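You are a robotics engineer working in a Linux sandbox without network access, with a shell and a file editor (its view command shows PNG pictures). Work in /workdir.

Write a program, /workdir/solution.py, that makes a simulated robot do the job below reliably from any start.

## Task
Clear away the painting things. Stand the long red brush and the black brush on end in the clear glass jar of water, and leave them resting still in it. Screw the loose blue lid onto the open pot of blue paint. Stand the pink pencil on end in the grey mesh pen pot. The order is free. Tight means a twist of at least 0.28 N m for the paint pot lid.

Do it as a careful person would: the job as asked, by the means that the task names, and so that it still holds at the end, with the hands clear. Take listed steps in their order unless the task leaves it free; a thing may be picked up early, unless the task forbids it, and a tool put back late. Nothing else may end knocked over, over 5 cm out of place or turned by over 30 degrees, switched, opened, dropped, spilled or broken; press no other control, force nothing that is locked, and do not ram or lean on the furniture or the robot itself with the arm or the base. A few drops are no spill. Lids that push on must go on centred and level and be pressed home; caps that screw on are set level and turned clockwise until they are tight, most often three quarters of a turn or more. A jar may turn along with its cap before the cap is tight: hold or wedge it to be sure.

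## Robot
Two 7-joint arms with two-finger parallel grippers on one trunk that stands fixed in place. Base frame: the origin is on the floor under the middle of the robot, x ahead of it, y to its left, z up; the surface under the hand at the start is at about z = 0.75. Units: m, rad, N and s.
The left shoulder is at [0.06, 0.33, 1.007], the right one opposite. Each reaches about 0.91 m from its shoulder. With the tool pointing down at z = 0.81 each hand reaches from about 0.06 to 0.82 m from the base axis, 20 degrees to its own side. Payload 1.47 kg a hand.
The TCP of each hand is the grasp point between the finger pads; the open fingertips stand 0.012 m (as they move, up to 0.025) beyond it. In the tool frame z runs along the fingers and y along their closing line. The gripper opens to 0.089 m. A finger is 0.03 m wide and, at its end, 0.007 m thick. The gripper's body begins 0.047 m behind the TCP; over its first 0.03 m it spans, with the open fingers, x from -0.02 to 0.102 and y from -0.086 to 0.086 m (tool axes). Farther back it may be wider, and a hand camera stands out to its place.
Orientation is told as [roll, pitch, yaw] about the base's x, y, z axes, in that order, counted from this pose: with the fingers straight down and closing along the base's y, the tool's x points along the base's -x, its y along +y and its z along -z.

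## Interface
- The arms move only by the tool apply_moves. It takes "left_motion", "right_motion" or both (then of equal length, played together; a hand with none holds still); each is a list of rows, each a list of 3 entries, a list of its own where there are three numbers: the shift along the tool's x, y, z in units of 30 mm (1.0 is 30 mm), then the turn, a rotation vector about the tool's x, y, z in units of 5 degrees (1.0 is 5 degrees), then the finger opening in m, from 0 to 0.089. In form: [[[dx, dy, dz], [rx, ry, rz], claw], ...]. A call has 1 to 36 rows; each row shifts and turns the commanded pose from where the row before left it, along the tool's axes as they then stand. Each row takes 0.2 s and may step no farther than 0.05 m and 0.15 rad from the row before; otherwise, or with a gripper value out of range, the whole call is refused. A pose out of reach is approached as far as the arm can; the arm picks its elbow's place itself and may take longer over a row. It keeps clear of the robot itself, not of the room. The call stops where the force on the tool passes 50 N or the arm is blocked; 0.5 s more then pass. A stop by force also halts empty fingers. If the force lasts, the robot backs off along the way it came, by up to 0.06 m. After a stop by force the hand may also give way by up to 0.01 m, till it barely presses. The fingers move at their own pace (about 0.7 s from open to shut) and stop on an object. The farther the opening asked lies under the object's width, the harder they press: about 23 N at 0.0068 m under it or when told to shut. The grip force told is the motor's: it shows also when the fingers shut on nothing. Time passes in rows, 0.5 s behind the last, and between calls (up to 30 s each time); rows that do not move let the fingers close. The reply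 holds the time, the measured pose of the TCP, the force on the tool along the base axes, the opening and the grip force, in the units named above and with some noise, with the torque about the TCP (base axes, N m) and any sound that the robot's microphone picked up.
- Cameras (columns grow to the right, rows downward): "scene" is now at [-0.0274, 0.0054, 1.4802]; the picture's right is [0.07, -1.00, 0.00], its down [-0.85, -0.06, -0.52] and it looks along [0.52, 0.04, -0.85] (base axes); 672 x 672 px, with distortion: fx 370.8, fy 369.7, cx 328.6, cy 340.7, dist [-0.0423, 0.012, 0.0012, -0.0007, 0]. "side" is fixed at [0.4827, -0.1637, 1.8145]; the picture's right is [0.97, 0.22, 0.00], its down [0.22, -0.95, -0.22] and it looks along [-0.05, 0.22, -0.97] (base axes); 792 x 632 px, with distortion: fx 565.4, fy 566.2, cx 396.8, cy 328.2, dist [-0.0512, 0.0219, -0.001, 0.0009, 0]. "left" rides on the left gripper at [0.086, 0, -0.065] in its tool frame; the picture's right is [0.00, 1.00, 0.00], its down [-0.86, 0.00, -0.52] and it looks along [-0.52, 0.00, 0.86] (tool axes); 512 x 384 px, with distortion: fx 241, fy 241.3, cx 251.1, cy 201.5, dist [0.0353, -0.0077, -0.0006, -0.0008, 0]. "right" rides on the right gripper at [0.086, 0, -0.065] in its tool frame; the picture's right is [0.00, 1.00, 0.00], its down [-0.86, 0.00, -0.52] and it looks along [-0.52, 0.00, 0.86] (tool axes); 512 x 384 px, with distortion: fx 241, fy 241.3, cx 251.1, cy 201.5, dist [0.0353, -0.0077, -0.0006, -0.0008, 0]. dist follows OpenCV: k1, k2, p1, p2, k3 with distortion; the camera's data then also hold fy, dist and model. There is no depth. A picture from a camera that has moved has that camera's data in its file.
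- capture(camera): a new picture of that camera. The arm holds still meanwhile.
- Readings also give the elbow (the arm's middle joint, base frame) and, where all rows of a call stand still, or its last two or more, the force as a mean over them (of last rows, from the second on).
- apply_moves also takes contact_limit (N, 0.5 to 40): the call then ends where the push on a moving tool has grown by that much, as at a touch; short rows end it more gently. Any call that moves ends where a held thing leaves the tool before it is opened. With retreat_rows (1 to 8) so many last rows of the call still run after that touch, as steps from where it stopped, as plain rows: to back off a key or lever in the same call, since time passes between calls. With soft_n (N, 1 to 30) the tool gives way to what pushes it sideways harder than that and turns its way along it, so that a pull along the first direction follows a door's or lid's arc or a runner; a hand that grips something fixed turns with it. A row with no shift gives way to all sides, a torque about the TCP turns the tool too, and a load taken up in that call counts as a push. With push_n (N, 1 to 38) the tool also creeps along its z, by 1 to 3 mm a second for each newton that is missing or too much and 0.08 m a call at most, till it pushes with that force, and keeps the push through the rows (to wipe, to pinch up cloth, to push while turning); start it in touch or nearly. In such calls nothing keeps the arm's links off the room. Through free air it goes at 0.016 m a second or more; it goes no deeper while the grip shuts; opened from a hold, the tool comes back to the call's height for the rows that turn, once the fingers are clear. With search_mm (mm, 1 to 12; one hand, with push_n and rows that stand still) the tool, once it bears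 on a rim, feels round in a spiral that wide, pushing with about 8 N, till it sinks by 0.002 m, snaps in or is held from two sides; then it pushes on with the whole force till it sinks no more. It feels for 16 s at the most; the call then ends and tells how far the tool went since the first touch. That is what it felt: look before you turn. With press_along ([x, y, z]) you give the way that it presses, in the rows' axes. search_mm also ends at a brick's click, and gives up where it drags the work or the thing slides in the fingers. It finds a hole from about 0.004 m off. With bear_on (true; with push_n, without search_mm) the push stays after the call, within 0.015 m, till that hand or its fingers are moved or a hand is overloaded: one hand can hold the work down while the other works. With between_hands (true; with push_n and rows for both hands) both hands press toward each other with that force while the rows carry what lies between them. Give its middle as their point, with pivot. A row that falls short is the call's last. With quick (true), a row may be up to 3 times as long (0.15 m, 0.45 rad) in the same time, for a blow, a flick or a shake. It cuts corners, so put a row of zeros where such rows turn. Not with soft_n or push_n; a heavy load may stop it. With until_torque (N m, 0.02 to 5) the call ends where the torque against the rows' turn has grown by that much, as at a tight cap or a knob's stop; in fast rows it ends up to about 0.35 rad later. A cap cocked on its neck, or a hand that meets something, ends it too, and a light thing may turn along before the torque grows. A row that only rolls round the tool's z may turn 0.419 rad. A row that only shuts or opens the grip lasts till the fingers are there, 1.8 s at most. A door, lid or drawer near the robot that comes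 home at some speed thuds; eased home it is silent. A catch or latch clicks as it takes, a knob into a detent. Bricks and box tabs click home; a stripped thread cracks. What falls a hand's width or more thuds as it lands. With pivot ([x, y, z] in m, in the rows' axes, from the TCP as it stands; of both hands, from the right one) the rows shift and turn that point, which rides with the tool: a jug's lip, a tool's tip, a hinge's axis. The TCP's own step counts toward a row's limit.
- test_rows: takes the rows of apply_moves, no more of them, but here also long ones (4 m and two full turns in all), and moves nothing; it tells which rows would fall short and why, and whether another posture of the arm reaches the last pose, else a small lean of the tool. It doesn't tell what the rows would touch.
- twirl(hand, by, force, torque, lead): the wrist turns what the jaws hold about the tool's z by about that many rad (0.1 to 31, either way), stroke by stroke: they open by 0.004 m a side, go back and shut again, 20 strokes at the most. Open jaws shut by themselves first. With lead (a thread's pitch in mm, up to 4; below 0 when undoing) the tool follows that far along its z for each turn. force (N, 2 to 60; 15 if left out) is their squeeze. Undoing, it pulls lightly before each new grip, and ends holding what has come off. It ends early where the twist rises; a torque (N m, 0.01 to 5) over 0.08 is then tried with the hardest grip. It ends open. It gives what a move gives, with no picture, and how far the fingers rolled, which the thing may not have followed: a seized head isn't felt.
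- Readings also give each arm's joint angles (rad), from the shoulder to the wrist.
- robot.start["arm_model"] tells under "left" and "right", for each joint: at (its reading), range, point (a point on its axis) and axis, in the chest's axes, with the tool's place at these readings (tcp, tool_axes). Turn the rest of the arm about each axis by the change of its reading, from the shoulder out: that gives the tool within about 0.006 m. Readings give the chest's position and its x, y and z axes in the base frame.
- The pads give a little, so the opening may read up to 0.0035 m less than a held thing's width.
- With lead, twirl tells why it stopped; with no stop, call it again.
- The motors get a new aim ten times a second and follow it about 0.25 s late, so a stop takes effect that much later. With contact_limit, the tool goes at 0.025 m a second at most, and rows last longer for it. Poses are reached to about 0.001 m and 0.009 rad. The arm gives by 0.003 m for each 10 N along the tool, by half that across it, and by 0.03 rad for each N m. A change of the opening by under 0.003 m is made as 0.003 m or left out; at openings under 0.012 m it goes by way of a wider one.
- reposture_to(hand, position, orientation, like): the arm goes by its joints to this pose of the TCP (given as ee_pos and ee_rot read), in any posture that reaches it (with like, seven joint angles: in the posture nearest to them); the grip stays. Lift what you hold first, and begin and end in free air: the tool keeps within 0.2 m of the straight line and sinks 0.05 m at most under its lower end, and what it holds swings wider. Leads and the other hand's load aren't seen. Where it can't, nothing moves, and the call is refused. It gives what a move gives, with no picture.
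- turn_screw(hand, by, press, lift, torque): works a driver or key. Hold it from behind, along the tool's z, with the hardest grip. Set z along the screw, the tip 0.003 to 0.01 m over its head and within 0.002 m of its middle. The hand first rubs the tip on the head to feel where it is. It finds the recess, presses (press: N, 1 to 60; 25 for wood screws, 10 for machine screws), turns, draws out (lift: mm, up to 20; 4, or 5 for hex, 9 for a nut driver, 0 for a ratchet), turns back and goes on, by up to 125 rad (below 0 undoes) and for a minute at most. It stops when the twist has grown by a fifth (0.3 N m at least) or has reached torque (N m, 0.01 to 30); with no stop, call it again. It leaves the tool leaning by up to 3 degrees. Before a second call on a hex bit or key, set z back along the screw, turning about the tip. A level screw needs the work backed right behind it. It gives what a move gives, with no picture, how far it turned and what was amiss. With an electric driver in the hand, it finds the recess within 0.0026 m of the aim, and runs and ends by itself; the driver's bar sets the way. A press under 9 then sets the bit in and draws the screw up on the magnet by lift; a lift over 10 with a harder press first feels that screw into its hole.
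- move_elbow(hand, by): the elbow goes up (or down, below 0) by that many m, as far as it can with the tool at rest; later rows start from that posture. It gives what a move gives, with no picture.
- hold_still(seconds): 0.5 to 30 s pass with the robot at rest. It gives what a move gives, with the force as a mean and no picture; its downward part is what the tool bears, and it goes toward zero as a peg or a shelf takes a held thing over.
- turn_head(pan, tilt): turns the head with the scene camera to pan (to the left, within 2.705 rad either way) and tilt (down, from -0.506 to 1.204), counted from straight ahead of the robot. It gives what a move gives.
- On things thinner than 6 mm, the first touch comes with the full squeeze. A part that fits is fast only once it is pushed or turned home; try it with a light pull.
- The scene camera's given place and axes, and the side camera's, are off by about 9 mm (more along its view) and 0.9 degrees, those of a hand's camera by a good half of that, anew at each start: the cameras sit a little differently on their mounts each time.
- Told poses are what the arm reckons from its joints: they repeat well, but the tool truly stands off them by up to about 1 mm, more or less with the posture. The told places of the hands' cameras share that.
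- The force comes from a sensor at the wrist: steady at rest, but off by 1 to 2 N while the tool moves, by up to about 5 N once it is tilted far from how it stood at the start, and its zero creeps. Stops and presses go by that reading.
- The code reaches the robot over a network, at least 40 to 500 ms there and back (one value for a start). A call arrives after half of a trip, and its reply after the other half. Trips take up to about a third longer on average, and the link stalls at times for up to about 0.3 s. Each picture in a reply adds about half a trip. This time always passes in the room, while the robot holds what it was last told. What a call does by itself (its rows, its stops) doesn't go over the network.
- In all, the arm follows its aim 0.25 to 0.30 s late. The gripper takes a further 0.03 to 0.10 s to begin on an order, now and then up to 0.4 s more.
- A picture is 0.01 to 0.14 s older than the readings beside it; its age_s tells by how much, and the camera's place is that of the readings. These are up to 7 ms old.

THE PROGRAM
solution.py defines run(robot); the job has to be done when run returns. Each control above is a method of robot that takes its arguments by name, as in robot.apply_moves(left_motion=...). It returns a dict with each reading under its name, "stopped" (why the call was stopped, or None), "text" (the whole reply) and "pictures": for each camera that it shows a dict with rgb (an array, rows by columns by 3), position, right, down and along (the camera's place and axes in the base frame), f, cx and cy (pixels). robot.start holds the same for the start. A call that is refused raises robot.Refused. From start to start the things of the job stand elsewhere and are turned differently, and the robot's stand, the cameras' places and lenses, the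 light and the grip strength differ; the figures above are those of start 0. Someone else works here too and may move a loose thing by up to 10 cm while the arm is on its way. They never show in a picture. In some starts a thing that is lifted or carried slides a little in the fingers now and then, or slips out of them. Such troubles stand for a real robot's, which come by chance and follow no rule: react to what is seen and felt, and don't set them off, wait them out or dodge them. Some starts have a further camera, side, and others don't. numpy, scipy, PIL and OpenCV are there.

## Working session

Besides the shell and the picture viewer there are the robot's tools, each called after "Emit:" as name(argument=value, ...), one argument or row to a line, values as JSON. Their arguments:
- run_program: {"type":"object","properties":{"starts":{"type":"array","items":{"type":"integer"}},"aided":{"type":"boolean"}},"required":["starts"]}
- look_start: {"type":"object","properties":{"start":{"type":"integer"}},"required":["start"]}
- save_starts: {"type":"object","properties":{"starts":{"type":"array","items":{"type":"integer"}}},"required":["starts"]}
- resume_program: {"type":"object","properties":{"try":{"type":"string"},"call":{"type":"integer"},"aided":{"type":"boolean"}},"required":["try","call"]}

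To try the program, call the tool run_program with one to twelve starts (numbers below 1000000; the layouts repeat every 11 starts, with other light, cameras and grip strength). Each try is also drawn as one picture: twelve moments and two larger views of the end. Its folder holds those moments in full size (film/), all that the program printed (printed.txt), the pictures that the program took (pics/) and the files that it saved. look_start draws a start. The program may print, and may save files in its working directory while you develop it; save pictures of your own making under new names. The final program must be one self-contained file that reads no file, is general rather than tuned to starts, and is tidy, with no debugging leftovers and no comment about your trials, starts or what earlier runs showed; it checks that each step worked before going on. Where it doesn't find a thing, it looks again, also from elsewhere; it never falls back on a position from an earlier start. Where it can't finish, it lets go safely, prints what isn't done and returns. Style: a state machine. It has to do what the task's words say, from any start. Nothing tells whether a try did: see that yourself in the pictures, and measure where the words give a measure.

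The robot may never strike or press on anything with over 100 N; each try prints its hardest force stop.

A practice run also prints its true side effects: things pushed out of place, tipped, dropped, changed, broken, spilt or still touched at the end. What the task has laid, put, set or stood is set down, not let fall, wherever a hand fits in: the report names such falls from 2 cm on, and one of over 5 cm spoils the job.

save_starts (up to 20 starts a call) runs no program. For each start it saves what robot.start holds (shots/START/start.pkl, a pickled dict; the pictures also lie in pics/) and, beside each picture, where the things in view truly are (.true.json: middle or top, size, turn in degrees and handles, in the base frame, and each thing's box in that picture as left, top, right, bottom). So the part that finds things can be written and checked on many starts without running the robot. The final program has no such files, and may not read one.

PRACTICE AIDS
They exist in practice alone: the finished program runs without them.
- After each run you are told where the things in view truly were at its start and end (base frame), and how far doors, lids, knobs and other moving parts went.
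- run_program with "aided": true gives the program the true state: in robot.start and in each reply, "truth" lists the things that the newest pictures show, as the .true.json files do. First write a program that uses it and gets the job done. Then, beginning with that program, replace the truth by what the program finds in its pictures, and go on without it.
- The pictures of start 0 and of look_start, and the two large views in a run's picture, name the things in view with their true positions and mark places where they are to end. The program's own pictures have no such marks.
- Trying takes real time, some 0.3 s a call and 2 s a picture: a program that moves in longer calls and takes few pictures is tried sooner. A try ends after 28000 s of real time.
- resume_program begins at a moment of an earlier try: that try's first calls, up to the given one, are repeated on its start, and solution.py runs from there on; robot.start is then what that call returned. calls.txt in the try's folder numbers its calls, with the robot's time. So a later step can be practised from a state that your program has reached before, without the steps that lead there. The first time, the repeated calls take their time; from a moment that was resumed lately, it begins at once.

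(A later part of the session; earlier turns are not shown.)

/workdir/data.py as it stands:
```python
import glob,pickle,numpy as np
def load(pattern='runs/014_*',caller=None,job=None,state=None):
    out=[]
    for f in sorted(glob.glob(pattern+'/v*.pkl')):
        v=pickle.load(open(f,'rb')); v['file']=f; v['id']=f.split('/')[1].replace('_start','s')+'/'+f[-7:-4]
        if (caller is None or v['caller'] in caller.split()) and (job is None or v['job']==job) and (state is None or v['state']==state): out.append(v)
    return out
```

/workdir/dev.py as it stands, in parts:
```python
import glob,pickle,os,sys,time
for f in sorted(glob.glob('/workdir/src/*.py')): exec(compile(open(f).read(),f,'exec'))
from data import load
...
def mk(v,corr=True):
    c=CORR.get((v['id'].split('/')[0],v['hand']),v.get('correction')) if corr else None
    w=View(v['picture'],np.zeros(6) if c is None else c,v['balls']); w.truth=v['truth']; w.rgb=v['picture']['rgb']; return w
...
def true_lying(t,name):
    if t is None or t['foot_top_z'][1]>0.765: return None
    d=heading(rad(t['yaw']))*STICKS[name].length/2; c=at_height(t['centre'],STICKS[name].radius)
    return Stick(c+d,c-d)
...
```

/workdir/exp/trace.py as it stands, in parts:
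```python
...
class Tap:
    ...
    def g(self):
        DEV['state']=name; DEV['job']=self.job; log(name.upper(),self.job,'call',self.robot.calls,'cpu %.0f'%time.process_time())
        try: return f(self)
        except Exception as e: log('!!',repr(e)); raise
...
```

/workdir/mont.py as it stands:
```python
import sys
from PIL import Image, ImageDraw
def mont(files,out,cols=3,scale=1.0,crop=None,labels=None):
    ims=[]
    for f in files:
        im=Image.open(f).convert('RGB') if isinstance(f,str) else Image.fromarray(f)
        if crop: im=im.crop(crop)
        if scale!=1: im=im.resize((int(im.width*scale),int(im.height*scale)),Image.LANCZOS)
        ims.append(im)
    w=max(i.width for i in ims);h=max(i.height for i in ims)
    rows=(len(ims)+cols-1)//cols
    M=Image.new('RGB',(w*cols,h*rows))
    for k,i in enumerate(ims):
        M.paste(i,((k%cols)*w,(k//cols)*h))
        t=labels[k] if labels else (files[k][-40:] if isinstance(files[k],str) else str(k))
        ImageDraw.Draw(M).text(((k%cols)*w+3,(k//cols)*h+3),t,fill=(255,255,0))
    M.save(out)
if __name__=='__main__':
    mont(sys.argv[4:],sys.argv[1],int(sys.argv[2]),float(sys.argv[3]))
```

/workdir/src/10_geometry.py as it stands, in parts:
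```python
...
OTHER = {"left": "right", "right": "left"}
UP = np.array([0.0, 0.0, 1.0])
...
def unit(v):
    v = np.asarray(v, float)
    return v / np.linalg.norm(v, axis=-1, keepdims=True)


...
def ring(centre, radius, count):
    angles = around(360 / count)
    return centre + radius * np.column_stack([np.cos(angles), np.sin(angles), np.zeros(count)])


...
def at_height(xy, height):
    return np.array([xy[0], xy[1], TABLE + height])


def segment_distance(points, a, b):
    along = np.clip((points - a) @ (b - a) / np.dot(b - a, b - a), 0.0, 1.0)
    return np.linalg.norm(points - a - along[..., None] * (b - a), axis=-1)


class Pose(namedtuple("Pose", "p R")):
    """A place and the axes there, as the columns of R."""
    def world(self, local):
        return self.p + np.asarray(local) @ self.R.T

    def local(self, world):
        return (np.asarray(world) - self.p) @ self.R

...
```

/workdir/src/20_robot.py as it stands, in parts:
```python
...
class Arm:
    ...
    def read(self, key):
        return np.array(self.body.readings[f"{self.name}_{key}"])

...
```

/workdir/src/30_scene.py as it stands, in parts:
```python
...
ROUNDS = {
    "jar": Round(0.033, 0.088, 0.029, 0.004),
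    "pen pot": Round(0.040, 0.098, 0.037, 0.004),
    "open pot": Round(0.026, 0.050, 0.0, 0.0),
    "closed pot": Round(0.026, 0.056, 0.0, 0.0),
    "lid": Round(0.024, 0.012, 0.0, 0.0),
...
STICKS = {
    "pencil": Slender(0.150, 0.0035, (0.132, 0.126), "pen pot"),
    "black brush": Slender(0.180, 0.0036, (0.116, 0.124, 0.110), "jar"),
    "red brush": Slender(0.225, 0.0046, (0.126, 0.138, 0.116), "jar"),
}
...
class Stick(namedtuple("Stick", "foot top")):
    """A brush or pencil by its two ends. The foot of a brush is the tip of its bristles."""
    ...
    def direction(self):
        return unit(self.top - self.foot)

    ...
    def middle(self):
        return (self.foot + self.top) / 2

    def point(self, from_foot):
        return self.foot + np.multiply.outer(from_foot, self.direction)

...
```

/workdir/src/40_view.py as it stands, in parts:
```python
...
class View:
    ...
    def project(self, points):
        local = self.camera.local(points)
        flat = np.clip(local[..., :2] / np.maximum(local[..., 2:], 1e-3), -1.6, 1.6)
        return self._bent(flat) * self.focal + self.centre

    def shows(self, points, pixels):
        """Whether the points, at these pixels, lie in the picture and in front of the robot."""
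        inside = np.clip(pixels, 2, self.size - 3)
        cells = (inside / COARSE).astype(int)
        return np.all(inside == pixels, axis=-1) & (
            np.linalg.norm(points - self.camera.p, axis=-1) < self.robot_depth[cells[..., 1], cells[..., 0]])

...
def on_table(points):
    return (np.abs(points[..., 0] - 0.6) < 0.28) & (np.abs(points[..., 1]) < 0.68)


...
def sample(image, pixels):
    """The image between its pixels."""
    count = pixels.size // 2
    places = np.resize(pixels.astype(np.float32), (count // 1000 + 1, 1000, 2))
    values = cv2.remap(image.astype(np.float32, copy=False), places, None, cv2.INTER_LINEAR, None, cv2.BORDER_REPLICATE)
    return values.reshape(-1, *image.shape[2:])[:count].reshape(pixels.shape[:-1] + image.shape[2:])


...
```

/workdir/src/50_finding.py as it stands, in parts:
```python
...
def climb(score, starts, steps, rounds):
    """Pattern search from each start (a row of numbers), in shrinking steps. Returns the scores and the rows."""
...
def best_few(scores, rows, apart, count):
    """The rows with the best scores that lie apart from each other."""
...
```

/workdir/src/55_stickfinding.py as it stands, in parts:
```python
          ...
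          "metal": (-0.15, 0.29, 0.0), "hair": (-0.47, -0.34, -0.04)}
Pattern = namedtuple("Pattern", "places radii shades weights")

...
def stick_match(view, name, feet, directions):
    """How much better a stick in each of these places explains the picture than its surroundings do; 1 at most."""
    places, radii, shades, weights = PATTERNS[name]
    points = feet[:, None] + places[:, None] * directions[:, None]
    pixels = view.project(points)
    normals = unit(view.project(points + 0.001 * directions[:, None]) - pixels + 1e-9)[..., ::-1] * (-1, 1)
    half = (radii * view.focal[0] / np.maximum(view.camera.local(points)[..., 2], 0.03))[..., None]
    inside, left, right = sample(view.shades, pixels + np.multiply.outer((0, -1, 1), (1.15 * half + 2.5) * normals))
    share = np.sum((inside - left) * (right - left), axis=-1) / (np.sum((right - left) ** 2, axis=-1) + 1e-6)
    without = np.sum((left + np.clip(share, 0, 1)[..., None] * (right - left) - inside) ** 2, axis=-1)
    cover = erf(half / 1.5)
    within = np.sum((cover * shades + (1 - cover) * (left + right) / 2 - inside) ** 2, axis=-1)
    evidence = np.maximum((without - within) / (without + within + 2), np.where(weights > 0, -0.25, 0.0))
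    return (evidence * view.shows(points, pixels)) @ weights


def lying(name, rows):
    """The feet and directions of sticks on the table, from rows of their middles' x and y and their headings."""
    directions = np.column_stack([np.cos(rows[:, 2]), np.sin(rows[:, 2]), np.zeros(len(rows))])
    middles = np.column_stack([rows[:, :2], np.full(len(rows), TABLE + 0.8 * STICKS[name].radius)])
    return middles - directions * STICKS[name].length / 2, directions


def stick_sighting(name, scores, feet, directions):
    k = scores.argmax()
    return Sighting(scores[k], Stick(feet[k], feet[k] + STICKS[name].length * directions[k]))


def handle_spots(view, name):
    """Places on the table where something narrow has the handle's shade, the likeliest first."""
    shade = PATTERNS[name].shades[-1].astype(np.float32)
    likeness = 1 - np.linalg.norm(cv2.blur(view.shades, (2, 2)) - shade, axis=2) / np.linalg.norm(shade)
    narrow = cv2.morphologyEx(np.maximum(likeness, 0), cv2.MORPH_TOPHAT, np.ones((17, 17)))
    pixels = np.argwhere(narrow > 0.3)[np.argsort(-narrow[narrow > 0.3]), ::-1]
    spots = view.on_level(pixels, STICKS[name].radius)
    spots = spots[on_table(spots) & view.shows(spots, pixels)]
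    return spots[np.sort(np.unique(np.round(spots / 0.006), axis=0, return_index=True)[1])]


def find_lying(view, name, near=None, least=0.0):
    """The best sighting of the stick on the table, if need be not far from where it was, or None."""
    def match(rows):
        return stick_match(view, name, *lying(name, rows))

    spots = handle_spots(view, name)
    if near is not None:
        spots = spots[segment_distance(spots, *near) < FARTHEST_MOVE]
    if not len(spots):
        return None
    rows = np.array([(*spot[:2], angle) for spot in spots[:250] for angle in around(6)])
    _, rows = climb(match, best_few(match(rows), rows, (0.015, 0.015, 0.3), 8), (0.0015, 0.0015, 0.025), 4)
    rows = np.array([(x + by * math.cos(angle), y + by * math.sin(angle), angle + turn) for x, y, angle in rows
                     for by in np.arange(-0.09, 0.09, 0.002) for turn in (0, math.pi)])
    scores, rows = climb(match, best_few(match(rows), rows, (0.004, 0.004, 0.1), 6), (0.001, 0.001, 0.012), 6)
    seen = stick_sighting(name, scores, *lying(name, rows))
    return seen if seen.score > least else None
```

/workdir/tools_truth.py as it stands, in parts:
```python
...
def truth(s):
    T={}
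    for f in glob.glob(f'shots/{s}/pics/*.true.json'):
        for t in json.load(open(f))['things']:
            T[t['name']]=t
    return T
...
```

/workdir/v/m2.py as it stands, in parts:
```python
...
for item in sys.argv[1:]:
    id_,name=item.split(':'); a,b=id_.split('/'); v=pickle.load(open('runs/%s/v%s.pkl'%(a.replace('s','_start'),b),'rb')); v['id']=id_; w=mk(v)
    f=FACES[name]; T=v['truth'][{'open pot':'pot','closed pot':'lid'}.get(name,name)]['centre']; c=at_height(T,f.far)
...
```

```bash
cd /workdir && cat > v/sh.py <<'E'
import sys; sys.path.insert(0,'/workdir')
from dev import *
def get(i):
    r,n=i.split('/'); f='runs/%s/v%s.pkl'%(r.replace('s','_start'),n); v=pickle.load(open(f,'rb')); v['id']=i; return v
if __name__=='__main__':
    R=pickle.load(open('v/R.pkl','rb')); ims=[];L=[]
    for a in sys.argv[1:]:
        i,nm=a.split(':'); name=[k for k in STICKS if k[0]==nm][0]
        w=mk(get(i)); x=[x for x in R if x[0]==i and x[1]==name][0]; im=w.rgb.copy()
        if x[8] is not None:
            q=w.project(np.array(x[8])).round().astype(int); cv2.circle(im,tuple(q[0].tolist()),6,(0,255,0),1); cv2.circle(im,tuple(q[1].tolist()),3,(255,255,0),1)
        ims.append(im); L.append('%s %s %.2f'%(i,name,x[4]))
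    mont(ims,'v/a.png',3,1.0,labels=L)
E
python3 v/sh.py 014s18/036:b 014s14/061:b 014s14/028:r 014s12/061:r 014s20/013:r 012s2/015:b
```

```text
(no output)
```

View /workdir/v/a.png

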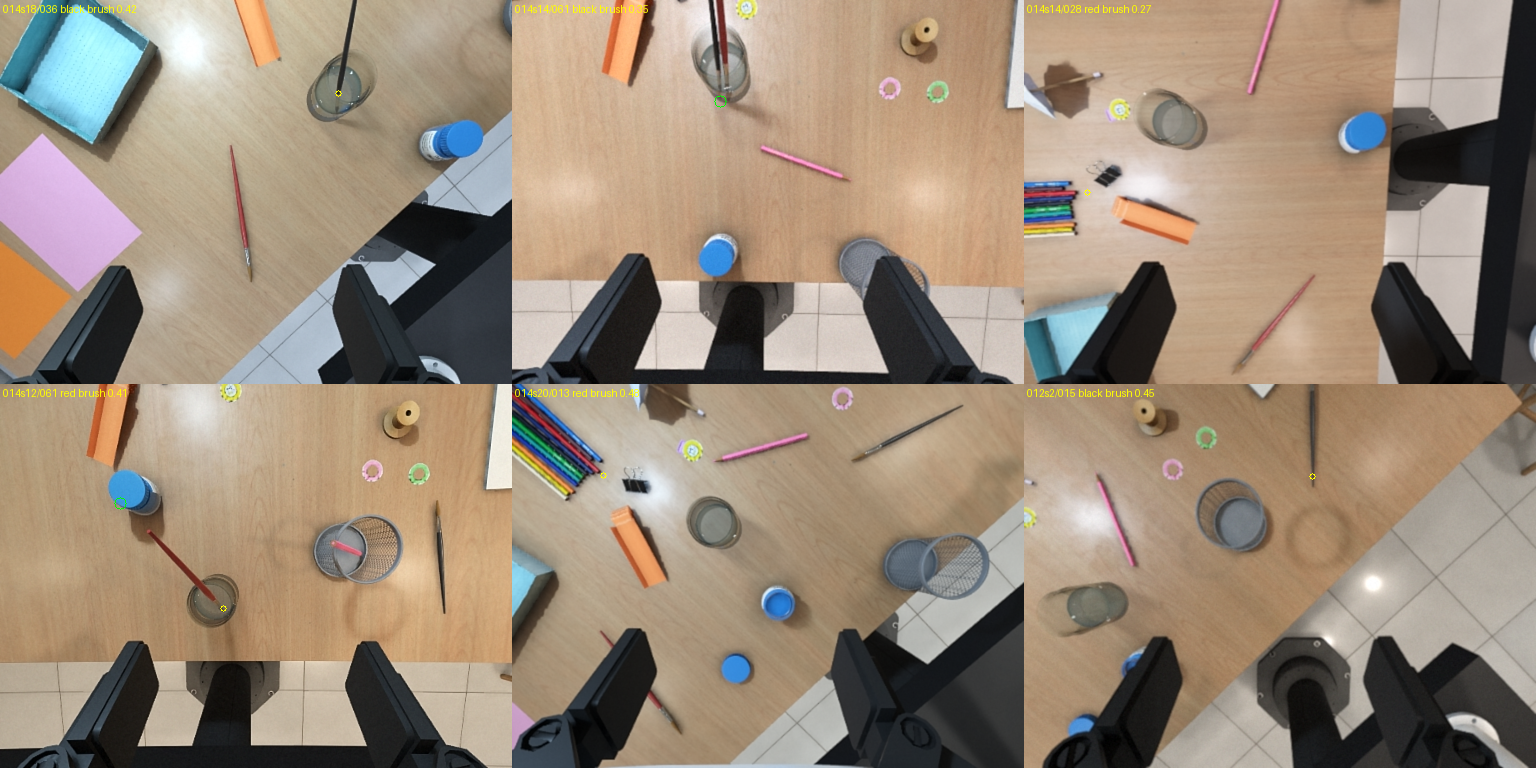

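```bash
cd /workdir && python3 - <<'E'
p='src/55_stickfinding.py'; s=open(p).read()
a=s.index("    share = np.sum((inside - left)"); b=s.index("    evidence = ")
s=s[:a]+'''    cover = erf(half / P['blur'])
    expected = cover * shades + (1 - cover) * (left + right) / 2
    within = segment_distance(inside, expected, expected + P['glare'] * (GLARE - expected)) ** 2
    without = segment_distance(inside, left, right) ** 2
'''+s[b:]
s=s.replace("(without + within + 2), np.where(weights > 0, -0.25, 0.0))","(without + within + P['k']), np.where(weights > 0, -P['neg'], 0.0))")
s=s.replace("(1.15 * half + 2.5)","(1.15 * half + P['gap'])")
s=s.replace('Pattern = namedtuple','P=dict(blur=1.5,glare=.25,k=2,neg=.25,gap=2.5)\nGLARE = np.array([0.6, 0.45, 0.0]) / SHADE_SPREAD\nPattern = namedtuple')
s=s.replace('''    likeness = 1 - np.linalg.norm(cv2.blur(view.shades, (2, 2)) - shade, axis=2) / np.linalg.norm(shade)
''','''    unlike = segment_distance(cv2.blur(view.shades, (2, 2)), shade, shade + 0.25 * (GLARE - shade))
    likeness = 1 - unlike / np.linalg.norm(shade)
''')
open(p,'w').write(s)
p='src/10_geometry.py'; s=open(p).read()
s=s.replace("    along = np.clip((points - a) @ (b - a) / np.dot(b - a, b - a), 0.0, 1.0)\n","    along = np.clip(np.sum((points - a) * (b - a), axis=-1) / (np.sum((b - a) ** 2, axis=-1) + 1e-12), 0.0, 1.0)\n")
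open(p,'w').write(s)
E
cat > v/t_tune.py <<'E'
import sys; sys.path.insert(0,'/workdir')
from dev import *
import dev
V=[v for v in load('runs/01[24]_*',caller='look_down reach_for') if v['state']!='calibrate']
C=[]
for v in V:
    w=None
    for name in STICKS:
        s=true_lying(v['truth'].get(name),name)
        if s is None: continue
        w=w or mk(v); Pn=s.point(np.linspace(0,STICKS[name].length,20))
        if w.shows(Pn,w.project(Pn)).mean()>.9 and np.linalg.norm(s.middle-w.camera.p)<.56: C.append((w,name,s,v['id']))
def ev():
    out={n:[] for n in STICKS}
    for w,name,s,i in C:
        m=lambda rows: stick_match(w,name,*lying(name,rows))
        a=math.atan2(s.direction[1],s.direction[0])
        sc,r=climb(m,np.array([[*s.middle[:2],a]]),(.0015,.0015,.015),6)
        x,y,a=r[0]
        rows=np.array([(x+b*math.cos(a),y+b*math.sin(a),a+math.pi) for b in np.arange(-.07,.07,.002)])
        sr,_=climb(m,rows[[m(rows).argmax()]],(.001,.001,.01),4)
        out[name].append((sc[0],sc[0]-sr[0],(r[0][:2]-s.middle[:2])@s.direction[:2]*1e3))
    for n,o in out.items():
        o=np.array(o); print('   %-12s'%n,len(o),'score',np.round(np.percentile(o[:,0],[0,10,50]),2),'margin',np.round(np.percentile(o[:,1],[0,10,50]),3),'along %.1f %.1f'%(o[:,2].mean(),o[:,2].std()))
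base=dict(P)
for ch in eval(sys.argv[1]):
    P.update(base); P.update(ch); print(ch); ev()
E
python3 v/t_tune.py "[{},dict(glare=0),dict(blur=2),dict(blur=2.5),dict(k=1),dict(gap=3.5),dict(gap=2),dict(neg=.5)]"
```

```text
{}
   pencil       64 score [0.79 0.81 0.84] margin [0.014 0.025 0.042] along 0.5 1.3
   black brush  63 score [0.22 0.47 0.59] margin [-0.001  0.097  0.14 ] along 0.1 1.8
   red brush    42 score [0.58 0.69 0.75] margin [0.066 0.11  0.183] along 0.1 1.5
{'glare': 0}
   pencil       64 score [0.49 0.67 0.78] margin [0.002 0.017 0.038] along 0.5 1.2
   black brush  63 score [0.22 0.45 0.54] margin [0.031 0.112 0.158] along 0.4 1.9
   red brush    42 score [0.15 0.57 0.68] margin [0.046 0.103 0.167] along 0.1 1.6
{'blur': 2}
   pencil       64 score [0.78 0.8  0.83] margin [0.016 0.029 0.043] along 0.4 1.4
   black brush  63 score [0.26 0.51 0.59] margin [0.015 0.092 0.136] along -0.0 1.7
   red brush    42 score [0.63 0.7  0.77] margin [0.069 0.126 0.201] along 0.3 1.5
{'blur': 2.5}
   pencil       64 score [0.76 0.77 0.79] margin [0.016 0.029 0.038] along 0.4 1.5
   black brush  63 score [0.27 0.5  0.57] margin [0.018 0.087 0.12 ] along -0.2 1.5
   red brush    42 score [0.65 0.71 0.76] margin [0.073 0.14  0.203] along 0.7 1.5
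{'k': 1}
   pencil       64 score [0.84 0.86 0.89] margin [0.01  0.025 0.051] along 0.4 1.2
   black brush  63 score [0.26 0.53 0.67] margin [0.003 0.11  0.165] along 0.0 1.8
   red brush    42 score [0.64 0.73 0.81] margin [0.07  0.131 0.211] along 0.1 1.3
{'gap': 3.5}
   pencil       64 score [0.8  0.84 0.86] margin [0.013 0.026 0.045] along 0.4 1.2
   black brush  63 score [0.24 0.5  0.61] margin [-0.006  0.098  0.138] along 0.2 1.9
   red brush    42 score [0.6  0.69 0.76] margin [0.059 0.1   0.189] along 0.1 1.4
{'gap': 2}
   pencil       64 score [0.77 0.79 0.82] margin [0.014 0.021 0.036] along 0.6 1.2
   black brush  63 score [0.19 0.45 0.58] margin [-0.005  0.095  0.139] along 0.3 1.8
   red brush    42 score [0.55 0.69 0.74] margin [0.069 0.113 0.191] along -0.1 1.4
{'neg': 0.5}
   pencil       64 score [0.79 0.81 0.84] margin [0.029 0.04  0.056] along 0.5 1.3
   black brush  63 score [0.17 0.46 0.59] margin [-0.034  0.098  0.149] along 0.1 1.7
   red brush    42 score [0.57 0.68 0.75] margin [0.079 0.144 0.23 ] along 0.4 1.5
```

```bash
cd /workdir && sed -i "s/^P=dict.*/P=dict(blur=1.9,glare=.25,k=1.2,neg=.3,gap=3)/" src/55_stickfinding.py && cat >> v/t_tune.py <<'E'
P.update(base); rows=[]; Z=[]
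for w,name,s,i in C:
    if name!='black brush': continue
    m=lambda rows: stick_match(w,name,*lying(name,rows)); a=math.atan2(s.direction[1],s.direction[0])
    sc,r=climb(m,np.array([[*s.middle[:2],a]]),(.0015,.0015,.015),6); Z.append((sc[0],i,w,s))
for sc,i,w,s in sorted(Z,key=lambda z:z[0])[:8]:
    side=np.cross(UP,s.direction); S=np.arange(-0.03,0.21,0.0002); T=np.arange(-0.012,0.012,0.0002)
    px=w.project(s.point(S)[None]+T[:,None,None]*side); im=sample(w.rgb,px).astype(np.uint8).copy()
    cv2.putText(im,'%s %.2f'%(i,sc),(5,15),0,.5,(255,255,0)); rows.append(im)
cv2.imwrite('v/a.png',np.vstack(rows)[...,::-1])
E
python3 v/t_tune.py "[{}]"
```

```text
{}
   pencil       64 score [0.85 0.86 0.88] margin [0.019 0.036 0.052] along 0.3 1.4
   black brush  63 score [0.3  0.56 0.66] margin [0.013 0.109 0.157] along -0.3 1.7
   red brush    42 score [0.69 0.74 0.81] margin [0.066 0.133 0.231] along 0.3 1.5
```

View /workdir/v/a.png

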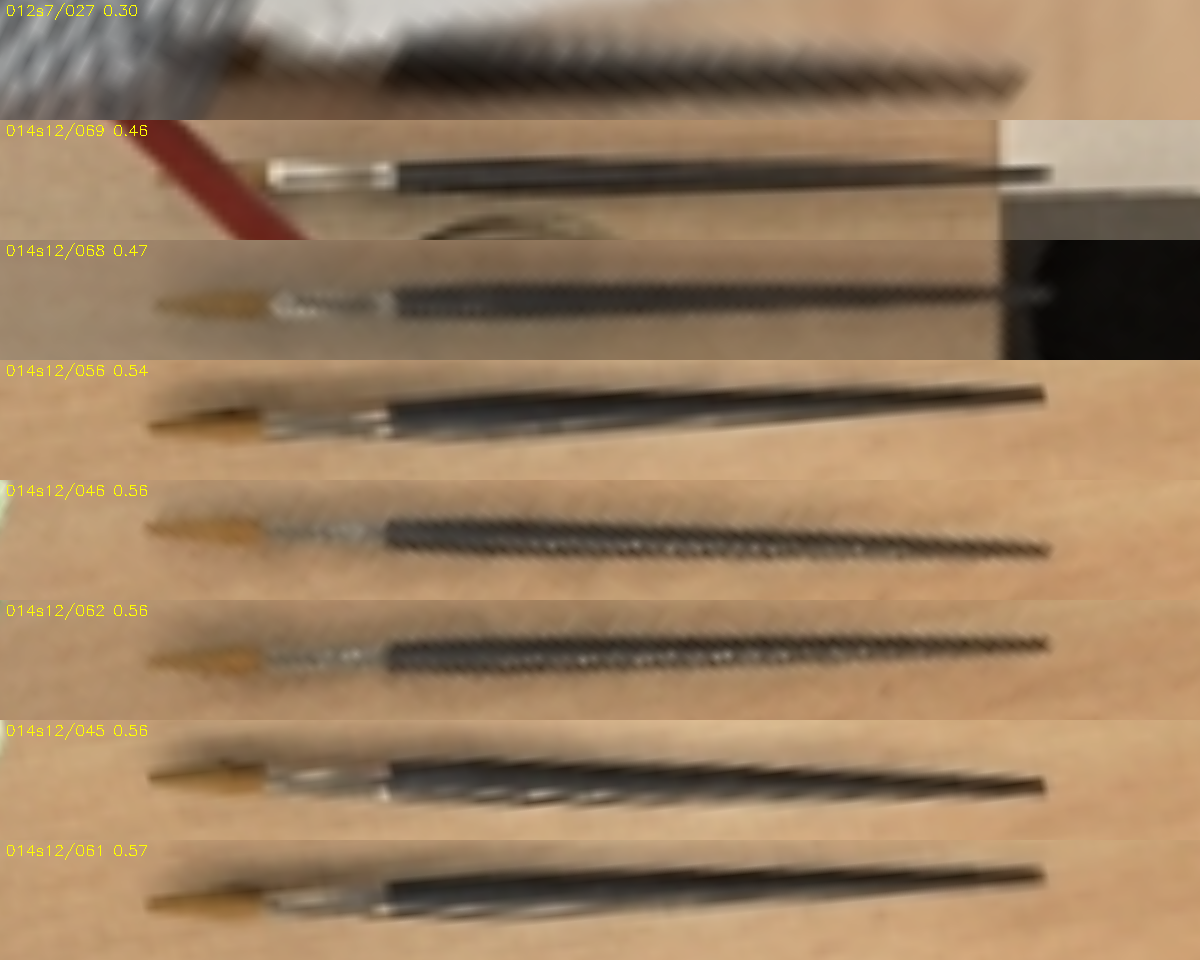

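```bash
cd /workdir && python3 - <<'E'
p='src/40_view.py'; s=open(p).read()
s=s.replace("(np.abs(points[..., 0] - 0.6) < 0.28)","(np.abs(points[..., 0] - 0.58) < 0.25)")
open(p,'w').write(s)
E
(python3 v/t_lying.py 'runs/01[24]_*' look_down survey > v/o1.txt &  python3 v/t_lying.py 'runs/01[24]_*' reach_for > v/o2.txt; wait); cat v/o1.txt v/o2.txt
```

```text
time per view 0.695509707486188
pencil full 46 score [0.83 0.87 0.88 0.91] along [1.  2.  2.3] side [1.  2.3 3.1] ang [0.3 0.7 1.2]
  reversed []
  along off []
  missed []
  false [('014s12/036', 0.8, [0.58, -0.17]), ('014s12/062', 0.8, [0.58, -0.17]), ('014s12/070', 0.8, [0.58, -0.17]), ('014s12/046', 0.79, [0.58, -0.17]), ('014s12/057', 0.79, [0.58, -0.17]), ('014s12/041', 0.79, [0.58, -0.17])]
black brush full 43 score [0.46 0.57 0.64 0.78] along [3.2 4.5 5.3] side [0.6 2.2 3.4] ang [0.6 1.3 2.2]
  reversed []
  along off []
  missed []
  false [('012s7/014', 0.47, [0.7, -0.43]), ('014s14/061', 0.44, [0.74, -0.43]), ('014s14/066', 0.43, [0.74, -0.43]), ('014s14/056', 0.43, [0.75, -0.43]), ('014s16/014', 0.43, [0.75, -0.38]), ('014s18/036', 0.41, [0.59, 0.02])]
red brush full 27 score [0.69 0.76 0.81 0.89] along [2.3 3.  3.4] side [0.6 1.8 3.5] ang [0.5 0.8 1.2]
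  reversed []
  along off [('014s12/014', 0.55, 0.33, 9), ('014s12/035', 0.5, 0.34, 9), ('014s12/040', 0.5, 0.33, 9), ('014s12/045', 0.55, 0.32, 10), ('014s17/015', 0.3, 0.28, 44)]
  missed []
  false [('014s20/013', 0.5, [0.92, 0.13]), ('014s19/013', 0.44, [0.92, 0.13]), ('014s12/057', 0.43, [0.58, -0.14]), ('014s12/062', 0.42, [0.58, -0.15]), ('014s12/036', 0.42, [0.58, -0.14]), ('014s12/041', 0.42, [0.58, -0.14])]
time per view 0.6313819130261739
pencil full 18 score [0.85 0.86 0.88 0.91] along [1.4 2.3 3.3] side [1.4 2.8 4.2] ang [0.7 0.9 1.4]
  reversed []
  along off []
  missed []
  false [('012s7/033', 0.74, [0.45, 0.04]), ('014s12/042', 0.65, [0.6, -0.19]), ('014s12/063', 0.64, [0.66, -0.07]), ('014s12/037', 0.62, [0.6, -0.19]), ('014s12/058', 0.61, [0.71, -0.01]), ('014s11/031', 0.61, [0.57, -0.31])]
black brush full 19 score [0.66 0.7  0.76 0.83] along [0.6 1.8 2.6] side [0.7 1.5 1.5] ang [0.2 1.  1.2]
  reversed []
  along off []
  missed [('012s7/027', 1.0, 0.37)]
  false [('012s7/027', 0.37, [0.69, -0.43]), ('014s21/023', 0.36, [0.73, -0.38]), ('014s16/023', 0.35, [0.72, -0.38]), ('014s14/058', 0.31, [0.76, 0.07]), ('014s14/053', 0.3, [0.76, 0.08]), ('014s14/063', 0.28, [0.76, 0.08])]
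red brush full 15 score [0.69 0.75 0.82 0.9 ] along [0.8 5.3 9.5] side [0.8 2.  2.6] ang [0.3 0.7 1.1]
  reversed []
  along off [('014s16/016', 1.0, 0.74, -10), ('014s19/029', 0.45, 0.27, 12)]
  missed []
  false [('014s20/023', 0.57, [0.92, 0.18]), ('014s12/042', 0.53, [0.62, -0.16]), ('014s12/037', 0.53, [0.62, -0.16]), ('014s12/031', 0.51, [0.61, -0.18]), ('014s12/063', 0.5, [0.61, -0.16]), ('014s12/058', 0.49, [0.7, -0.02])]
```

```bash
cd /workdir && python3 - <<'E'
p='src/55_stickfinding.py'; s=open(p).read()
s=s.replace("""    evidence = np.maximum((without - within) / (without + within + P['k']), np.where(weights > 0, -P['neg'], 0.0))
""","""    doubt = 1.2 + P['edge'] * np.sum((left - right) ** 2, axis=-1)
    evidence = np.maximum((without - within) / (without + within + doubt), np.where(weights > 0, -0.3, 0.0))
""").replace("P=dict(blur=1.9,","P=dict(edge=.5,blur=1.9,")
s=s.replace("    return seen if seen.score > least else None\n","    return seen if seen.score > least and on_table(seen.place.middle) else None\n")
s+='''

def either_way_match(view, name, feet, directions):
    """Like stick_match, but the pencil may have either end as its foot."""
    match = stick_match(view, name, feet, directions)
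    if name != "pencil":
        return match
    return np.maximum(match, stick_match(view, name, feet + STICKS[name].length * directions, -directions))


def find_standing(views, name, xy):
    """The stick as it best fits all the views, if it stands in its vessel. The score is the views' sum."""
    vessel = ROUNDS[STICKS[name].vessel]
    room = vessel.bore - 0.5 * STICKS[name].radius

    def standing(rows):
        offsets = rows.reshape(-1, 2, 2)
        offsets = offsets / np.maximum(np.linalg.norm(offsets, axis=2, keepdims=True), 1.0)
        feet, mouths = (at_height(xy, height) + room * np.pad(offsets[:, k], ((0, 0), (0, 1)))
                        for k, height in enumerate((vessel.floor, vessel.height)))
        return feet, unit(mouths - feet)

    def match(rows):
        feet, directions = standing(rows)
        return sum(either_way_match(view, name, feet, directions) for view in views) - 0.2 * (directions[:, 2] - 0.85)

    feet = np.vstack([ring(0.0, 1.0, 24), ring(0.0, 0.6, 14), ring(0.0, 0.25, 5)])[:, :2]
    rows = np.array([(*foot, *mouth) for foot in feet for mouth in ring(0.0, 0.95, 60)[:, :2]])
    scores, rows = climb(match, best_few(match(rows), rows, 0.3, 6), (0.12, 0.12, 0.07, 0.07), 6)
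    return stick_sighting(name, scores, *standing(rows))


def find_held(view, name, tool, guess):
    """The stick between the fingers of the hand at that pose, in its tool frame. It may have slid or swung."""
    def held(rows):
        directions = np.column_stack([np.cos(rows[:, 0]), np.zeros(len(rows)), np.sin(rows[:, 0])])
        return np.outer(rows[:, 1], UP) - rows[:, 2:] * directions, directions

    def match(rows):
        feet, directions = held(rows)
        return (either_way_match(view, name, tool.world(feet), directions @ tool.R.T)
                - 0.5 * np.linalg.norm(feet - guess.foot, axis=1))

    grip = -guess.foot[0] / guess.direction[0]
    rows = np.array([(angle, depth, grip) for angle in np.radians(np.arange(-60, 61, 1.5))
                     for depth in np.arange(0.0, 0.029, 0.002)])
    _, rows = climb(match, best_few(match(rows), rows, (0.1, 0.006, 1), 5), (0.015, 0.001, 0), 3)
    rows = np.vstack([rows + (0, 0, by) for by in np.arange(-0.03, 0.031, 0.002)])
    scores, rows = climb(match, best_few(match(rows), rows, (0.05, 0.004, 0.004), 4), (0.01, 0.001, 0.001), 5)
    return stick_sighting(name, scores, *held(rows))
'''
open(p,'w').write(s)
E
cat > v/t_held.py <<'E'
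import sys; sys.path.insert(0,'/workdir')
from dev import *
V=load(sys.argv[1],caller='look_across _line_up'); ims=[];L=[]
for v in V:
    a=v['arms'][OTHER[v['hand']]]
    if not a['load']: continue
    w=mk(v); name=a['load'][0]; tool=Pose(a['p'],a['R']); g=Stick(*a['load'][1]); t0=time.time()
    f=find_held(w,name,tool,g); t=w.truth.get(name)
    e=None if t is None else np.round(1e3*(f.place.middle-tool.local(t['centre'])),1)
    print(v['id'],'%-12s'%name,'%.2f'%f.score,'foot-guess',np.round(1e3*(f.place.foot-g.foot)),'mid-truth',e,'open %.4f'%a['opening'],'%.1fs'%(time.time()-t0))
    im=w.rgb.copy(); q=w.project(tool.world(np.array(f.place))).round().astype(int); cv2.circle(im,tuple(q[0].tolist()),6,(0,255,0),1); cv2.circle(im,tuple(q[1].tolist()),4,(255,255,0),1)
    ims.append((f.score,im,'%s %s %.2f'%(v['id'],name,f.score)))
ims.sort(key=lambda x:x[0]); mont([x[1] for x in ims[:9]],'v/a.png',3,1.0,labels=[x[2] for x in ims[:9]])
E
python3 v/t_held.py 'runs/01[24]_*'
```

```text
012s2/025 pencil       0.45 foot-guess [0. 0. 2.] mid-truth [0.  0.7 1.6] open 0.0064 0.1s
012s2/031 black brush  0.43 foot-guess [ 3.  0. -3.] mid-truth [1.6 0.4 1. ] open 0.0060 0.0s
012s2/037 red brush    0.36 foot-guess [ 0.  0. -2.] mid-truth [-0.1  0.7  2.5] open 0.0081 0.0s
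012s7/029 pencil       0.44 foot-guess [15.  0. -2.] mid-truth [16.2 -0.1  0.8] open 0.0064 0.1s
014s11/027 pencil       0.69 foot-guess [ 1.  0. -2.] mid-truth [ 1.1  0.9 -0.6] open 0.0065 0.1s
014s11/040 black brush  0.42 foot-guess [ 0.  0. -2.] mid-truth [ 0.6  0.  -1.1] open 0.0059 0.0s
014s11/046 red brush    0.33 foot-guess [ 3.  0. -4.] mid-truth [3.1 0.3 1.9] open 0.0081 0.0s
014s12/027 pencil       0.48 foot-guess [-1.  0. -1.] mid-truth [-0.6 -0.3 -0.8] open 0.0072 0.1s
014s12/049 red brush    0.46 foot-guess [4. 0. 7.] mid-truth [ 4.5 -0.   1.2] open 0.0081 0.0s
014s12/065 black brush  0.41 foot-guess [-16.   0.  -0.] mid-truth [ 1.5 -0.2  1.4] open 0.0048 0.0s
014s12/066 black brush  0.48 foot-guess [ -1.   0. -17.] mid-truth [ 1.5 -0.3  0.7] open 0.0048 0.0s
014s14/043 black brush  0.39 foot-guess [ 5.  0. -2.] mid-truth [2.5 0.1 0.7] open 0.0061 0.0s
014s14/049 red brush    0.35 foot-guess [-0.  0. -2.] mid-truth [ 0.4 -0.5  2.8] open 0.0079 0.0s
014s15/031 pencil       0.46 foot-guess [-2.  0.  1.] mid-truth [-2.5 -0.2 -0.4] open 0.0072 0.1s
014s15/037 black brush  0.53 foot-guess [ 2.  0. -2.] mid-truth [ 1.6  0.2 -1.4] open 0.0061 0.0s
014s15/043 red brush    0.43 foot-guess [ 0.  0. -2.] mid-truth [0.1 0.4 0.4] open 0.0077 0.0s
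014s16/025 pencil       0.78 foot-guess [-0.  0.  2.] mid-truth [-2.5  1.   1.3] open 0.0064 0.1s
014s16/031 black brush  0.32 foot-guess [-0.  0.  0.] mid-truth [ 0.4  1.4 -0.1] open 0.0059 0.0s
014s16/037 red brush    0.22 foot-guess [ 1.  0. 14.] mid-truth [0.9 0.3 1.2] open 0.0079 0.0s
014s16/038 red brush    0.22 foot-guess [-2.  0. -6.] mid-truth [-1.3  0.2  0.7] open 0.0079 0.0s
014s17/025 pencil       0.66 foot-guess [-0.  0. -0.] mid-truth [-1.1  0.2  1.5] open 0.0064 0.1s
014s17/031 black brush  0.50 foot-guess [ 1.  0. -2.] mid-truth [3.  0.5 1.2] open 0.0059 0.0s
014s17/037 red brush    0.38 foot-guess [-0.  0. -5.] mid-truth [ 0.8 -0.1 -1.2] open 0.0081 0.0s
014s18/025 pencil       0.74 foot-guess [-2.  0.  2.] mid-truth [-3.1  0.7  0.2] open 0.0073 0.1s
014s18/031 black brush  0.37 foot-guess [ 2.  0. -3.] mid-truth [ 0.7  0.3 -1.2] open 0.0059 0.0s
014s18/042 red brush    0.49 foot-guess [ 0.  0. -0.] mid-truth [1.4 0.1 2.4] open 0.0081 0.0s
014s19/025 pencil       0.52 foot-guess [-0.  0. -1.] mid-truth [ 0.1 -0.3 -1.5] open 0.0064 0.1s
014s19/031 black brush  0.48 foot-guess [ 3.  0. -4.] mid-truth [ 3.2 -0.5  0.3] open 0.0061 0.0s
014s19/037 red brush    0.34 foot-guess [ 4.  0. -5.] mid-truth [3.6 0.5 1.5] open 0.0080 0.0s
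014s20/025 pencil       0.63 foot-guess [ 1.  0. -1.] mid-truth [0.7 0.1 1. ] open 0.0072 0.1s
014s20/031 black brush  0.38 foot-guess [ 2.  0. -0.] mid-truth [ 1.7 -0.2  1. ] open 0.0061 0.0s
014s20/037 red brush    0.44 foot-guess [-0.  0. -1.] mid-truth [ 0.3 -0.2  1.1] open 0.0080 0.0s
014s21/025 pencil       0.62 foot-guess [-4.  0. -2.] mid-truth [-4.2  0.6 -1.6] open 0.0060 0.1s
014s21/026 pencil       0.61 foot-guess [ -3.   0. -12.] mid-truth [-2.8  0.6 -1. ] open 0.0060 0.1s
014s21/032 black brush  0.42 foot-guess [-1.  0. -2.] mid-truth [-0.4 -0.4 -0.6] open 0.0060 0.0s
014s21/038 red brush    0.32 foot-guess [ 2.  0. -3.] mid-truth [ 2.5 -0.3  1. ] open 0.0080 0.0s
```

View /workdir/v/a.png

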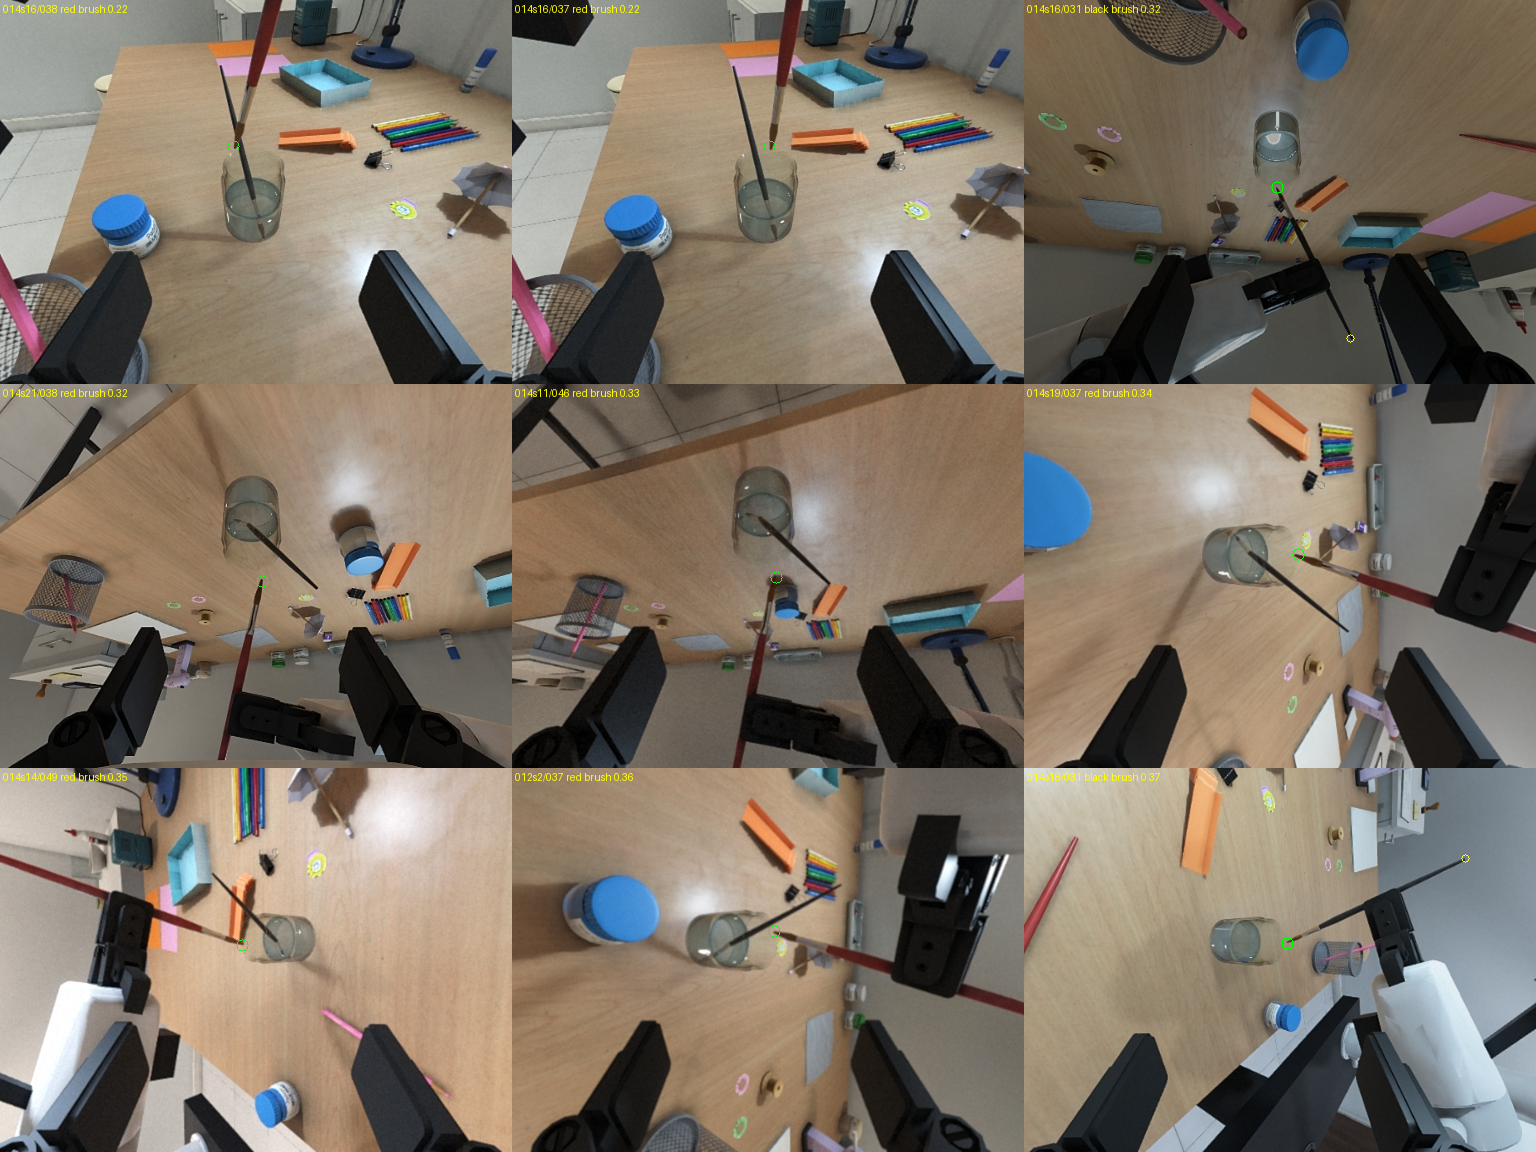

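```bash
cd /workdir && cat > v/t_stand.py <<'E'
import sys; sys.path.insert(0,'/workdir')
from dev import *
from collections import defaultdict
V=load(sys.argv[1],caller='check'); ims=[]; seen=set()
for v in V:
    key=(v['id'][:6],v['job'])
    if key in seen: continue
    seen.add(key)
    w=mk(v); name=v['job']; xy=v['rounds'][STICKS[name].vessel]; t0=time.time()
    f=find_standing([w],name,xy); t=w.truth.get(name); dt=time.time()-t0
    others=['%s %.2f%s'%(n[0],find_standing([w],n,xy).score,'*' if n in w.truth and w.truth[n]['centre'][2]>.8 and STICKS[n].vessel==STICKS[name].vessel else '') for n in STICKS if n!=name]
    e=None if t is None else np.round(1e3*(f.place.middle-t['centre']),1)
    print(v['id'],'%-12s'%name,'%.2f'%f.score,'mid-truth',e,'lean %.0f'%np.degrees(np.arccos(f.place.direction[2])),others,'%.1fs'%dt)
    im=w.rgb.copy(); q=w.project(np.array(f.place)).round().astype(int); cv2.circle(im,tuple(q[0].tolist()),6,(0,255,0),1); cv2.circle(im,tuple(q[1].tolist()),4,(255,255,0),1)
    ims.append((f.score,im,'%s %s %.2f'%(v['id'],name,f.score)))
ims.sort(key=lambda x:x[0]); mont([x[1] for x in ims[:6]],'v/a.png',3,1.0,labels=[x[2] for x in ims[:6]])
E
python3 v/t_stand.py 'runs/01[24]_*'
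```

```text
012s2/027 pencil       0.61 mid-truth [-1.3 -0.8  1.4] lean 34 ['b -0.04', 'r 0.29'] 0.1s
012s2/033 black brush  0.48 mid-truth [-28.   -6.7   0.6] lean 30 ['p -0.24', 'r -0.16'] 0.1s
012s2/039 red brush    0.62 mid-truth [-2.7 -0.1  0.6] lean 30 ['p 0.17', 'b 0.32*'] 0.1s
012s7/031 pencil       0.44 mid-truth [3.9 1.2 0.6] lean 35 ['b -0.10', 'r 0.11'] 0.1s
014s11/029 pencil       0.74 mid-truth [-2.6 -2.2 -2.8] lean 31 ['b -0.10', 'r 0.12'] 0.2s
014s11/042 black brush  0.42 mid-truth [13.3  4.4 -0.2] lean 31 ['p -0.24', 'r -0.26'] 0.1s
014s11/048 red brush    0.58 mid-truth [ 4.4 -3.   0.1] lean 30 ['p 0.13', 'b 0.26*'] 0.1s
014s12/029 pencil       0.49 mid-truth [7.6 2.6 1. ] lean 34 ['b -0.03', 'r 0.20'] 0.1s
014s12/051 red brush    0.50 mid-truth [3.8 0.1 3.4] lean 27 ['p 0.05', 'b -0.15'] 0.1s
014s14/045 black brush  0.46 mid-truth [ 2.  -0.6  2.9] lean 27 ['p -0.23', 'r -0.23'] 0.1s
014s14/051 red brush    0.52 mid-truth [5.6 2.5 1.5] lean 29 ['p 0.10', 'b -0.13*'] 0.1s
014s15/033 pencil       0.53 mid-truth [-0.   0.9 -1.5] lean 35 ['b -0.07', 'r 0.24'] 0.1s
014s15/039 black brush  0.33 mid-truth [ 0.5 24.7 -0.2] lean 31 ['p -0.20', 'r -0.20'] 0.1s
014s15/045 red brush    0.51 mid-truth [8.3 4.4 1. ] lean 29 ['p 0.08', 'b -0.14*'] 0.1s
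014s16/027 pencil       0.65 mid-truth [-8.2  1.3 -0.2] lean 36 ['b -0.15', 'r 0.02'] 0.1s
014s16/033 black brush  0.51 mid-truth [-15.4 -17.8  -0.2] lean 31 ['p -0.20', 'r -0.13'] 0.1s
014s16/040 red brush    0.58 mid-truth [ 6.7 -0.6  0.6] lean 30 ['p 0.17', 'b 0.44*'] 0.1s
014s17/027 pencil       0.76 mid-truth [-0.2 -1.5 -1. ] lean 37 ['b -0.07', 'r 0.24'] 0.2s
014s17/033 black brush  0.40 mid-truth [6.9 2.5 2. ] lean 29 ['p -0.25', 'r -0.23'] 0.1s
014s17/039 red brush    0.54 mid-truth [ 0.2 -1.6 -0.4] lean 30 ['p 0.15', 'b 0.43*'] 0.1s
014s18/027 pencil       0.73 mid-truth [-2.4 -2.6 -2.2] lean 27 ['b -0.05', 'r 0.23'] 0.1s
014s18/033 black brush  0.43 mid-truth [ 3.2 -7.   3.9] lean 26 ['p -0.25', 'r -0.22'] 0.1s
014s18/044 red brush    0.49 mid-truth [ 2.8  3.9 -0.2] lean 31 ['p 0.05', 'b -0.16*'] 0.1s
014s19/027 pencil       0.51 mid-truth [2.3 0.5 2.3] lean 32 ['b -0.05', 'r 0.10'] 0.1s
014s19/033 black brush  0.49 mid-truth [ 5.  -4.1 -0.4] lean 32 ['p -0.26', 'r -0.22'] 0.1s
014s19/039 red brush    0.59 mid-truth [ 0.1 -0.8  3.4] lean 27 ['p 0.18', 'b -0.12*'] 0.1s
014s20/027 pencil       0.77 mid-truth [-0.3 -5.8  4. ] lean 30 ['b -0.05', 'r 0.23'] 0.1s
014s20/033 black brush  0.46 mid-truth [ 4.9 -7.8  3.6] lean 26 ['p -0.25', 'r -0.22'] 0.1s
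014s20/039 red brush    0.50 mid-truth [1.4 2.2 0.5] lean 30 ['p 0.09', 'b -0.10*'] 0.1s
014s21/028 pencil       0.54 mid-truth [ 0.7 -2.5 -1.6] lean 35 ['b -0.08', 'r 0.04'] 0.1s
014s21/034 black brush  0.43 mid-truth [-16.6 -10.3  -1.2] lean 33 ['p -0.26', 'r -0.21'] 0.1s
014s21/040 red brush    0.48 mid-truth [ 4.4 -4.8 -0.3] lean 31 ['p 0.06', 'b 0.06*'] 0.1s
```

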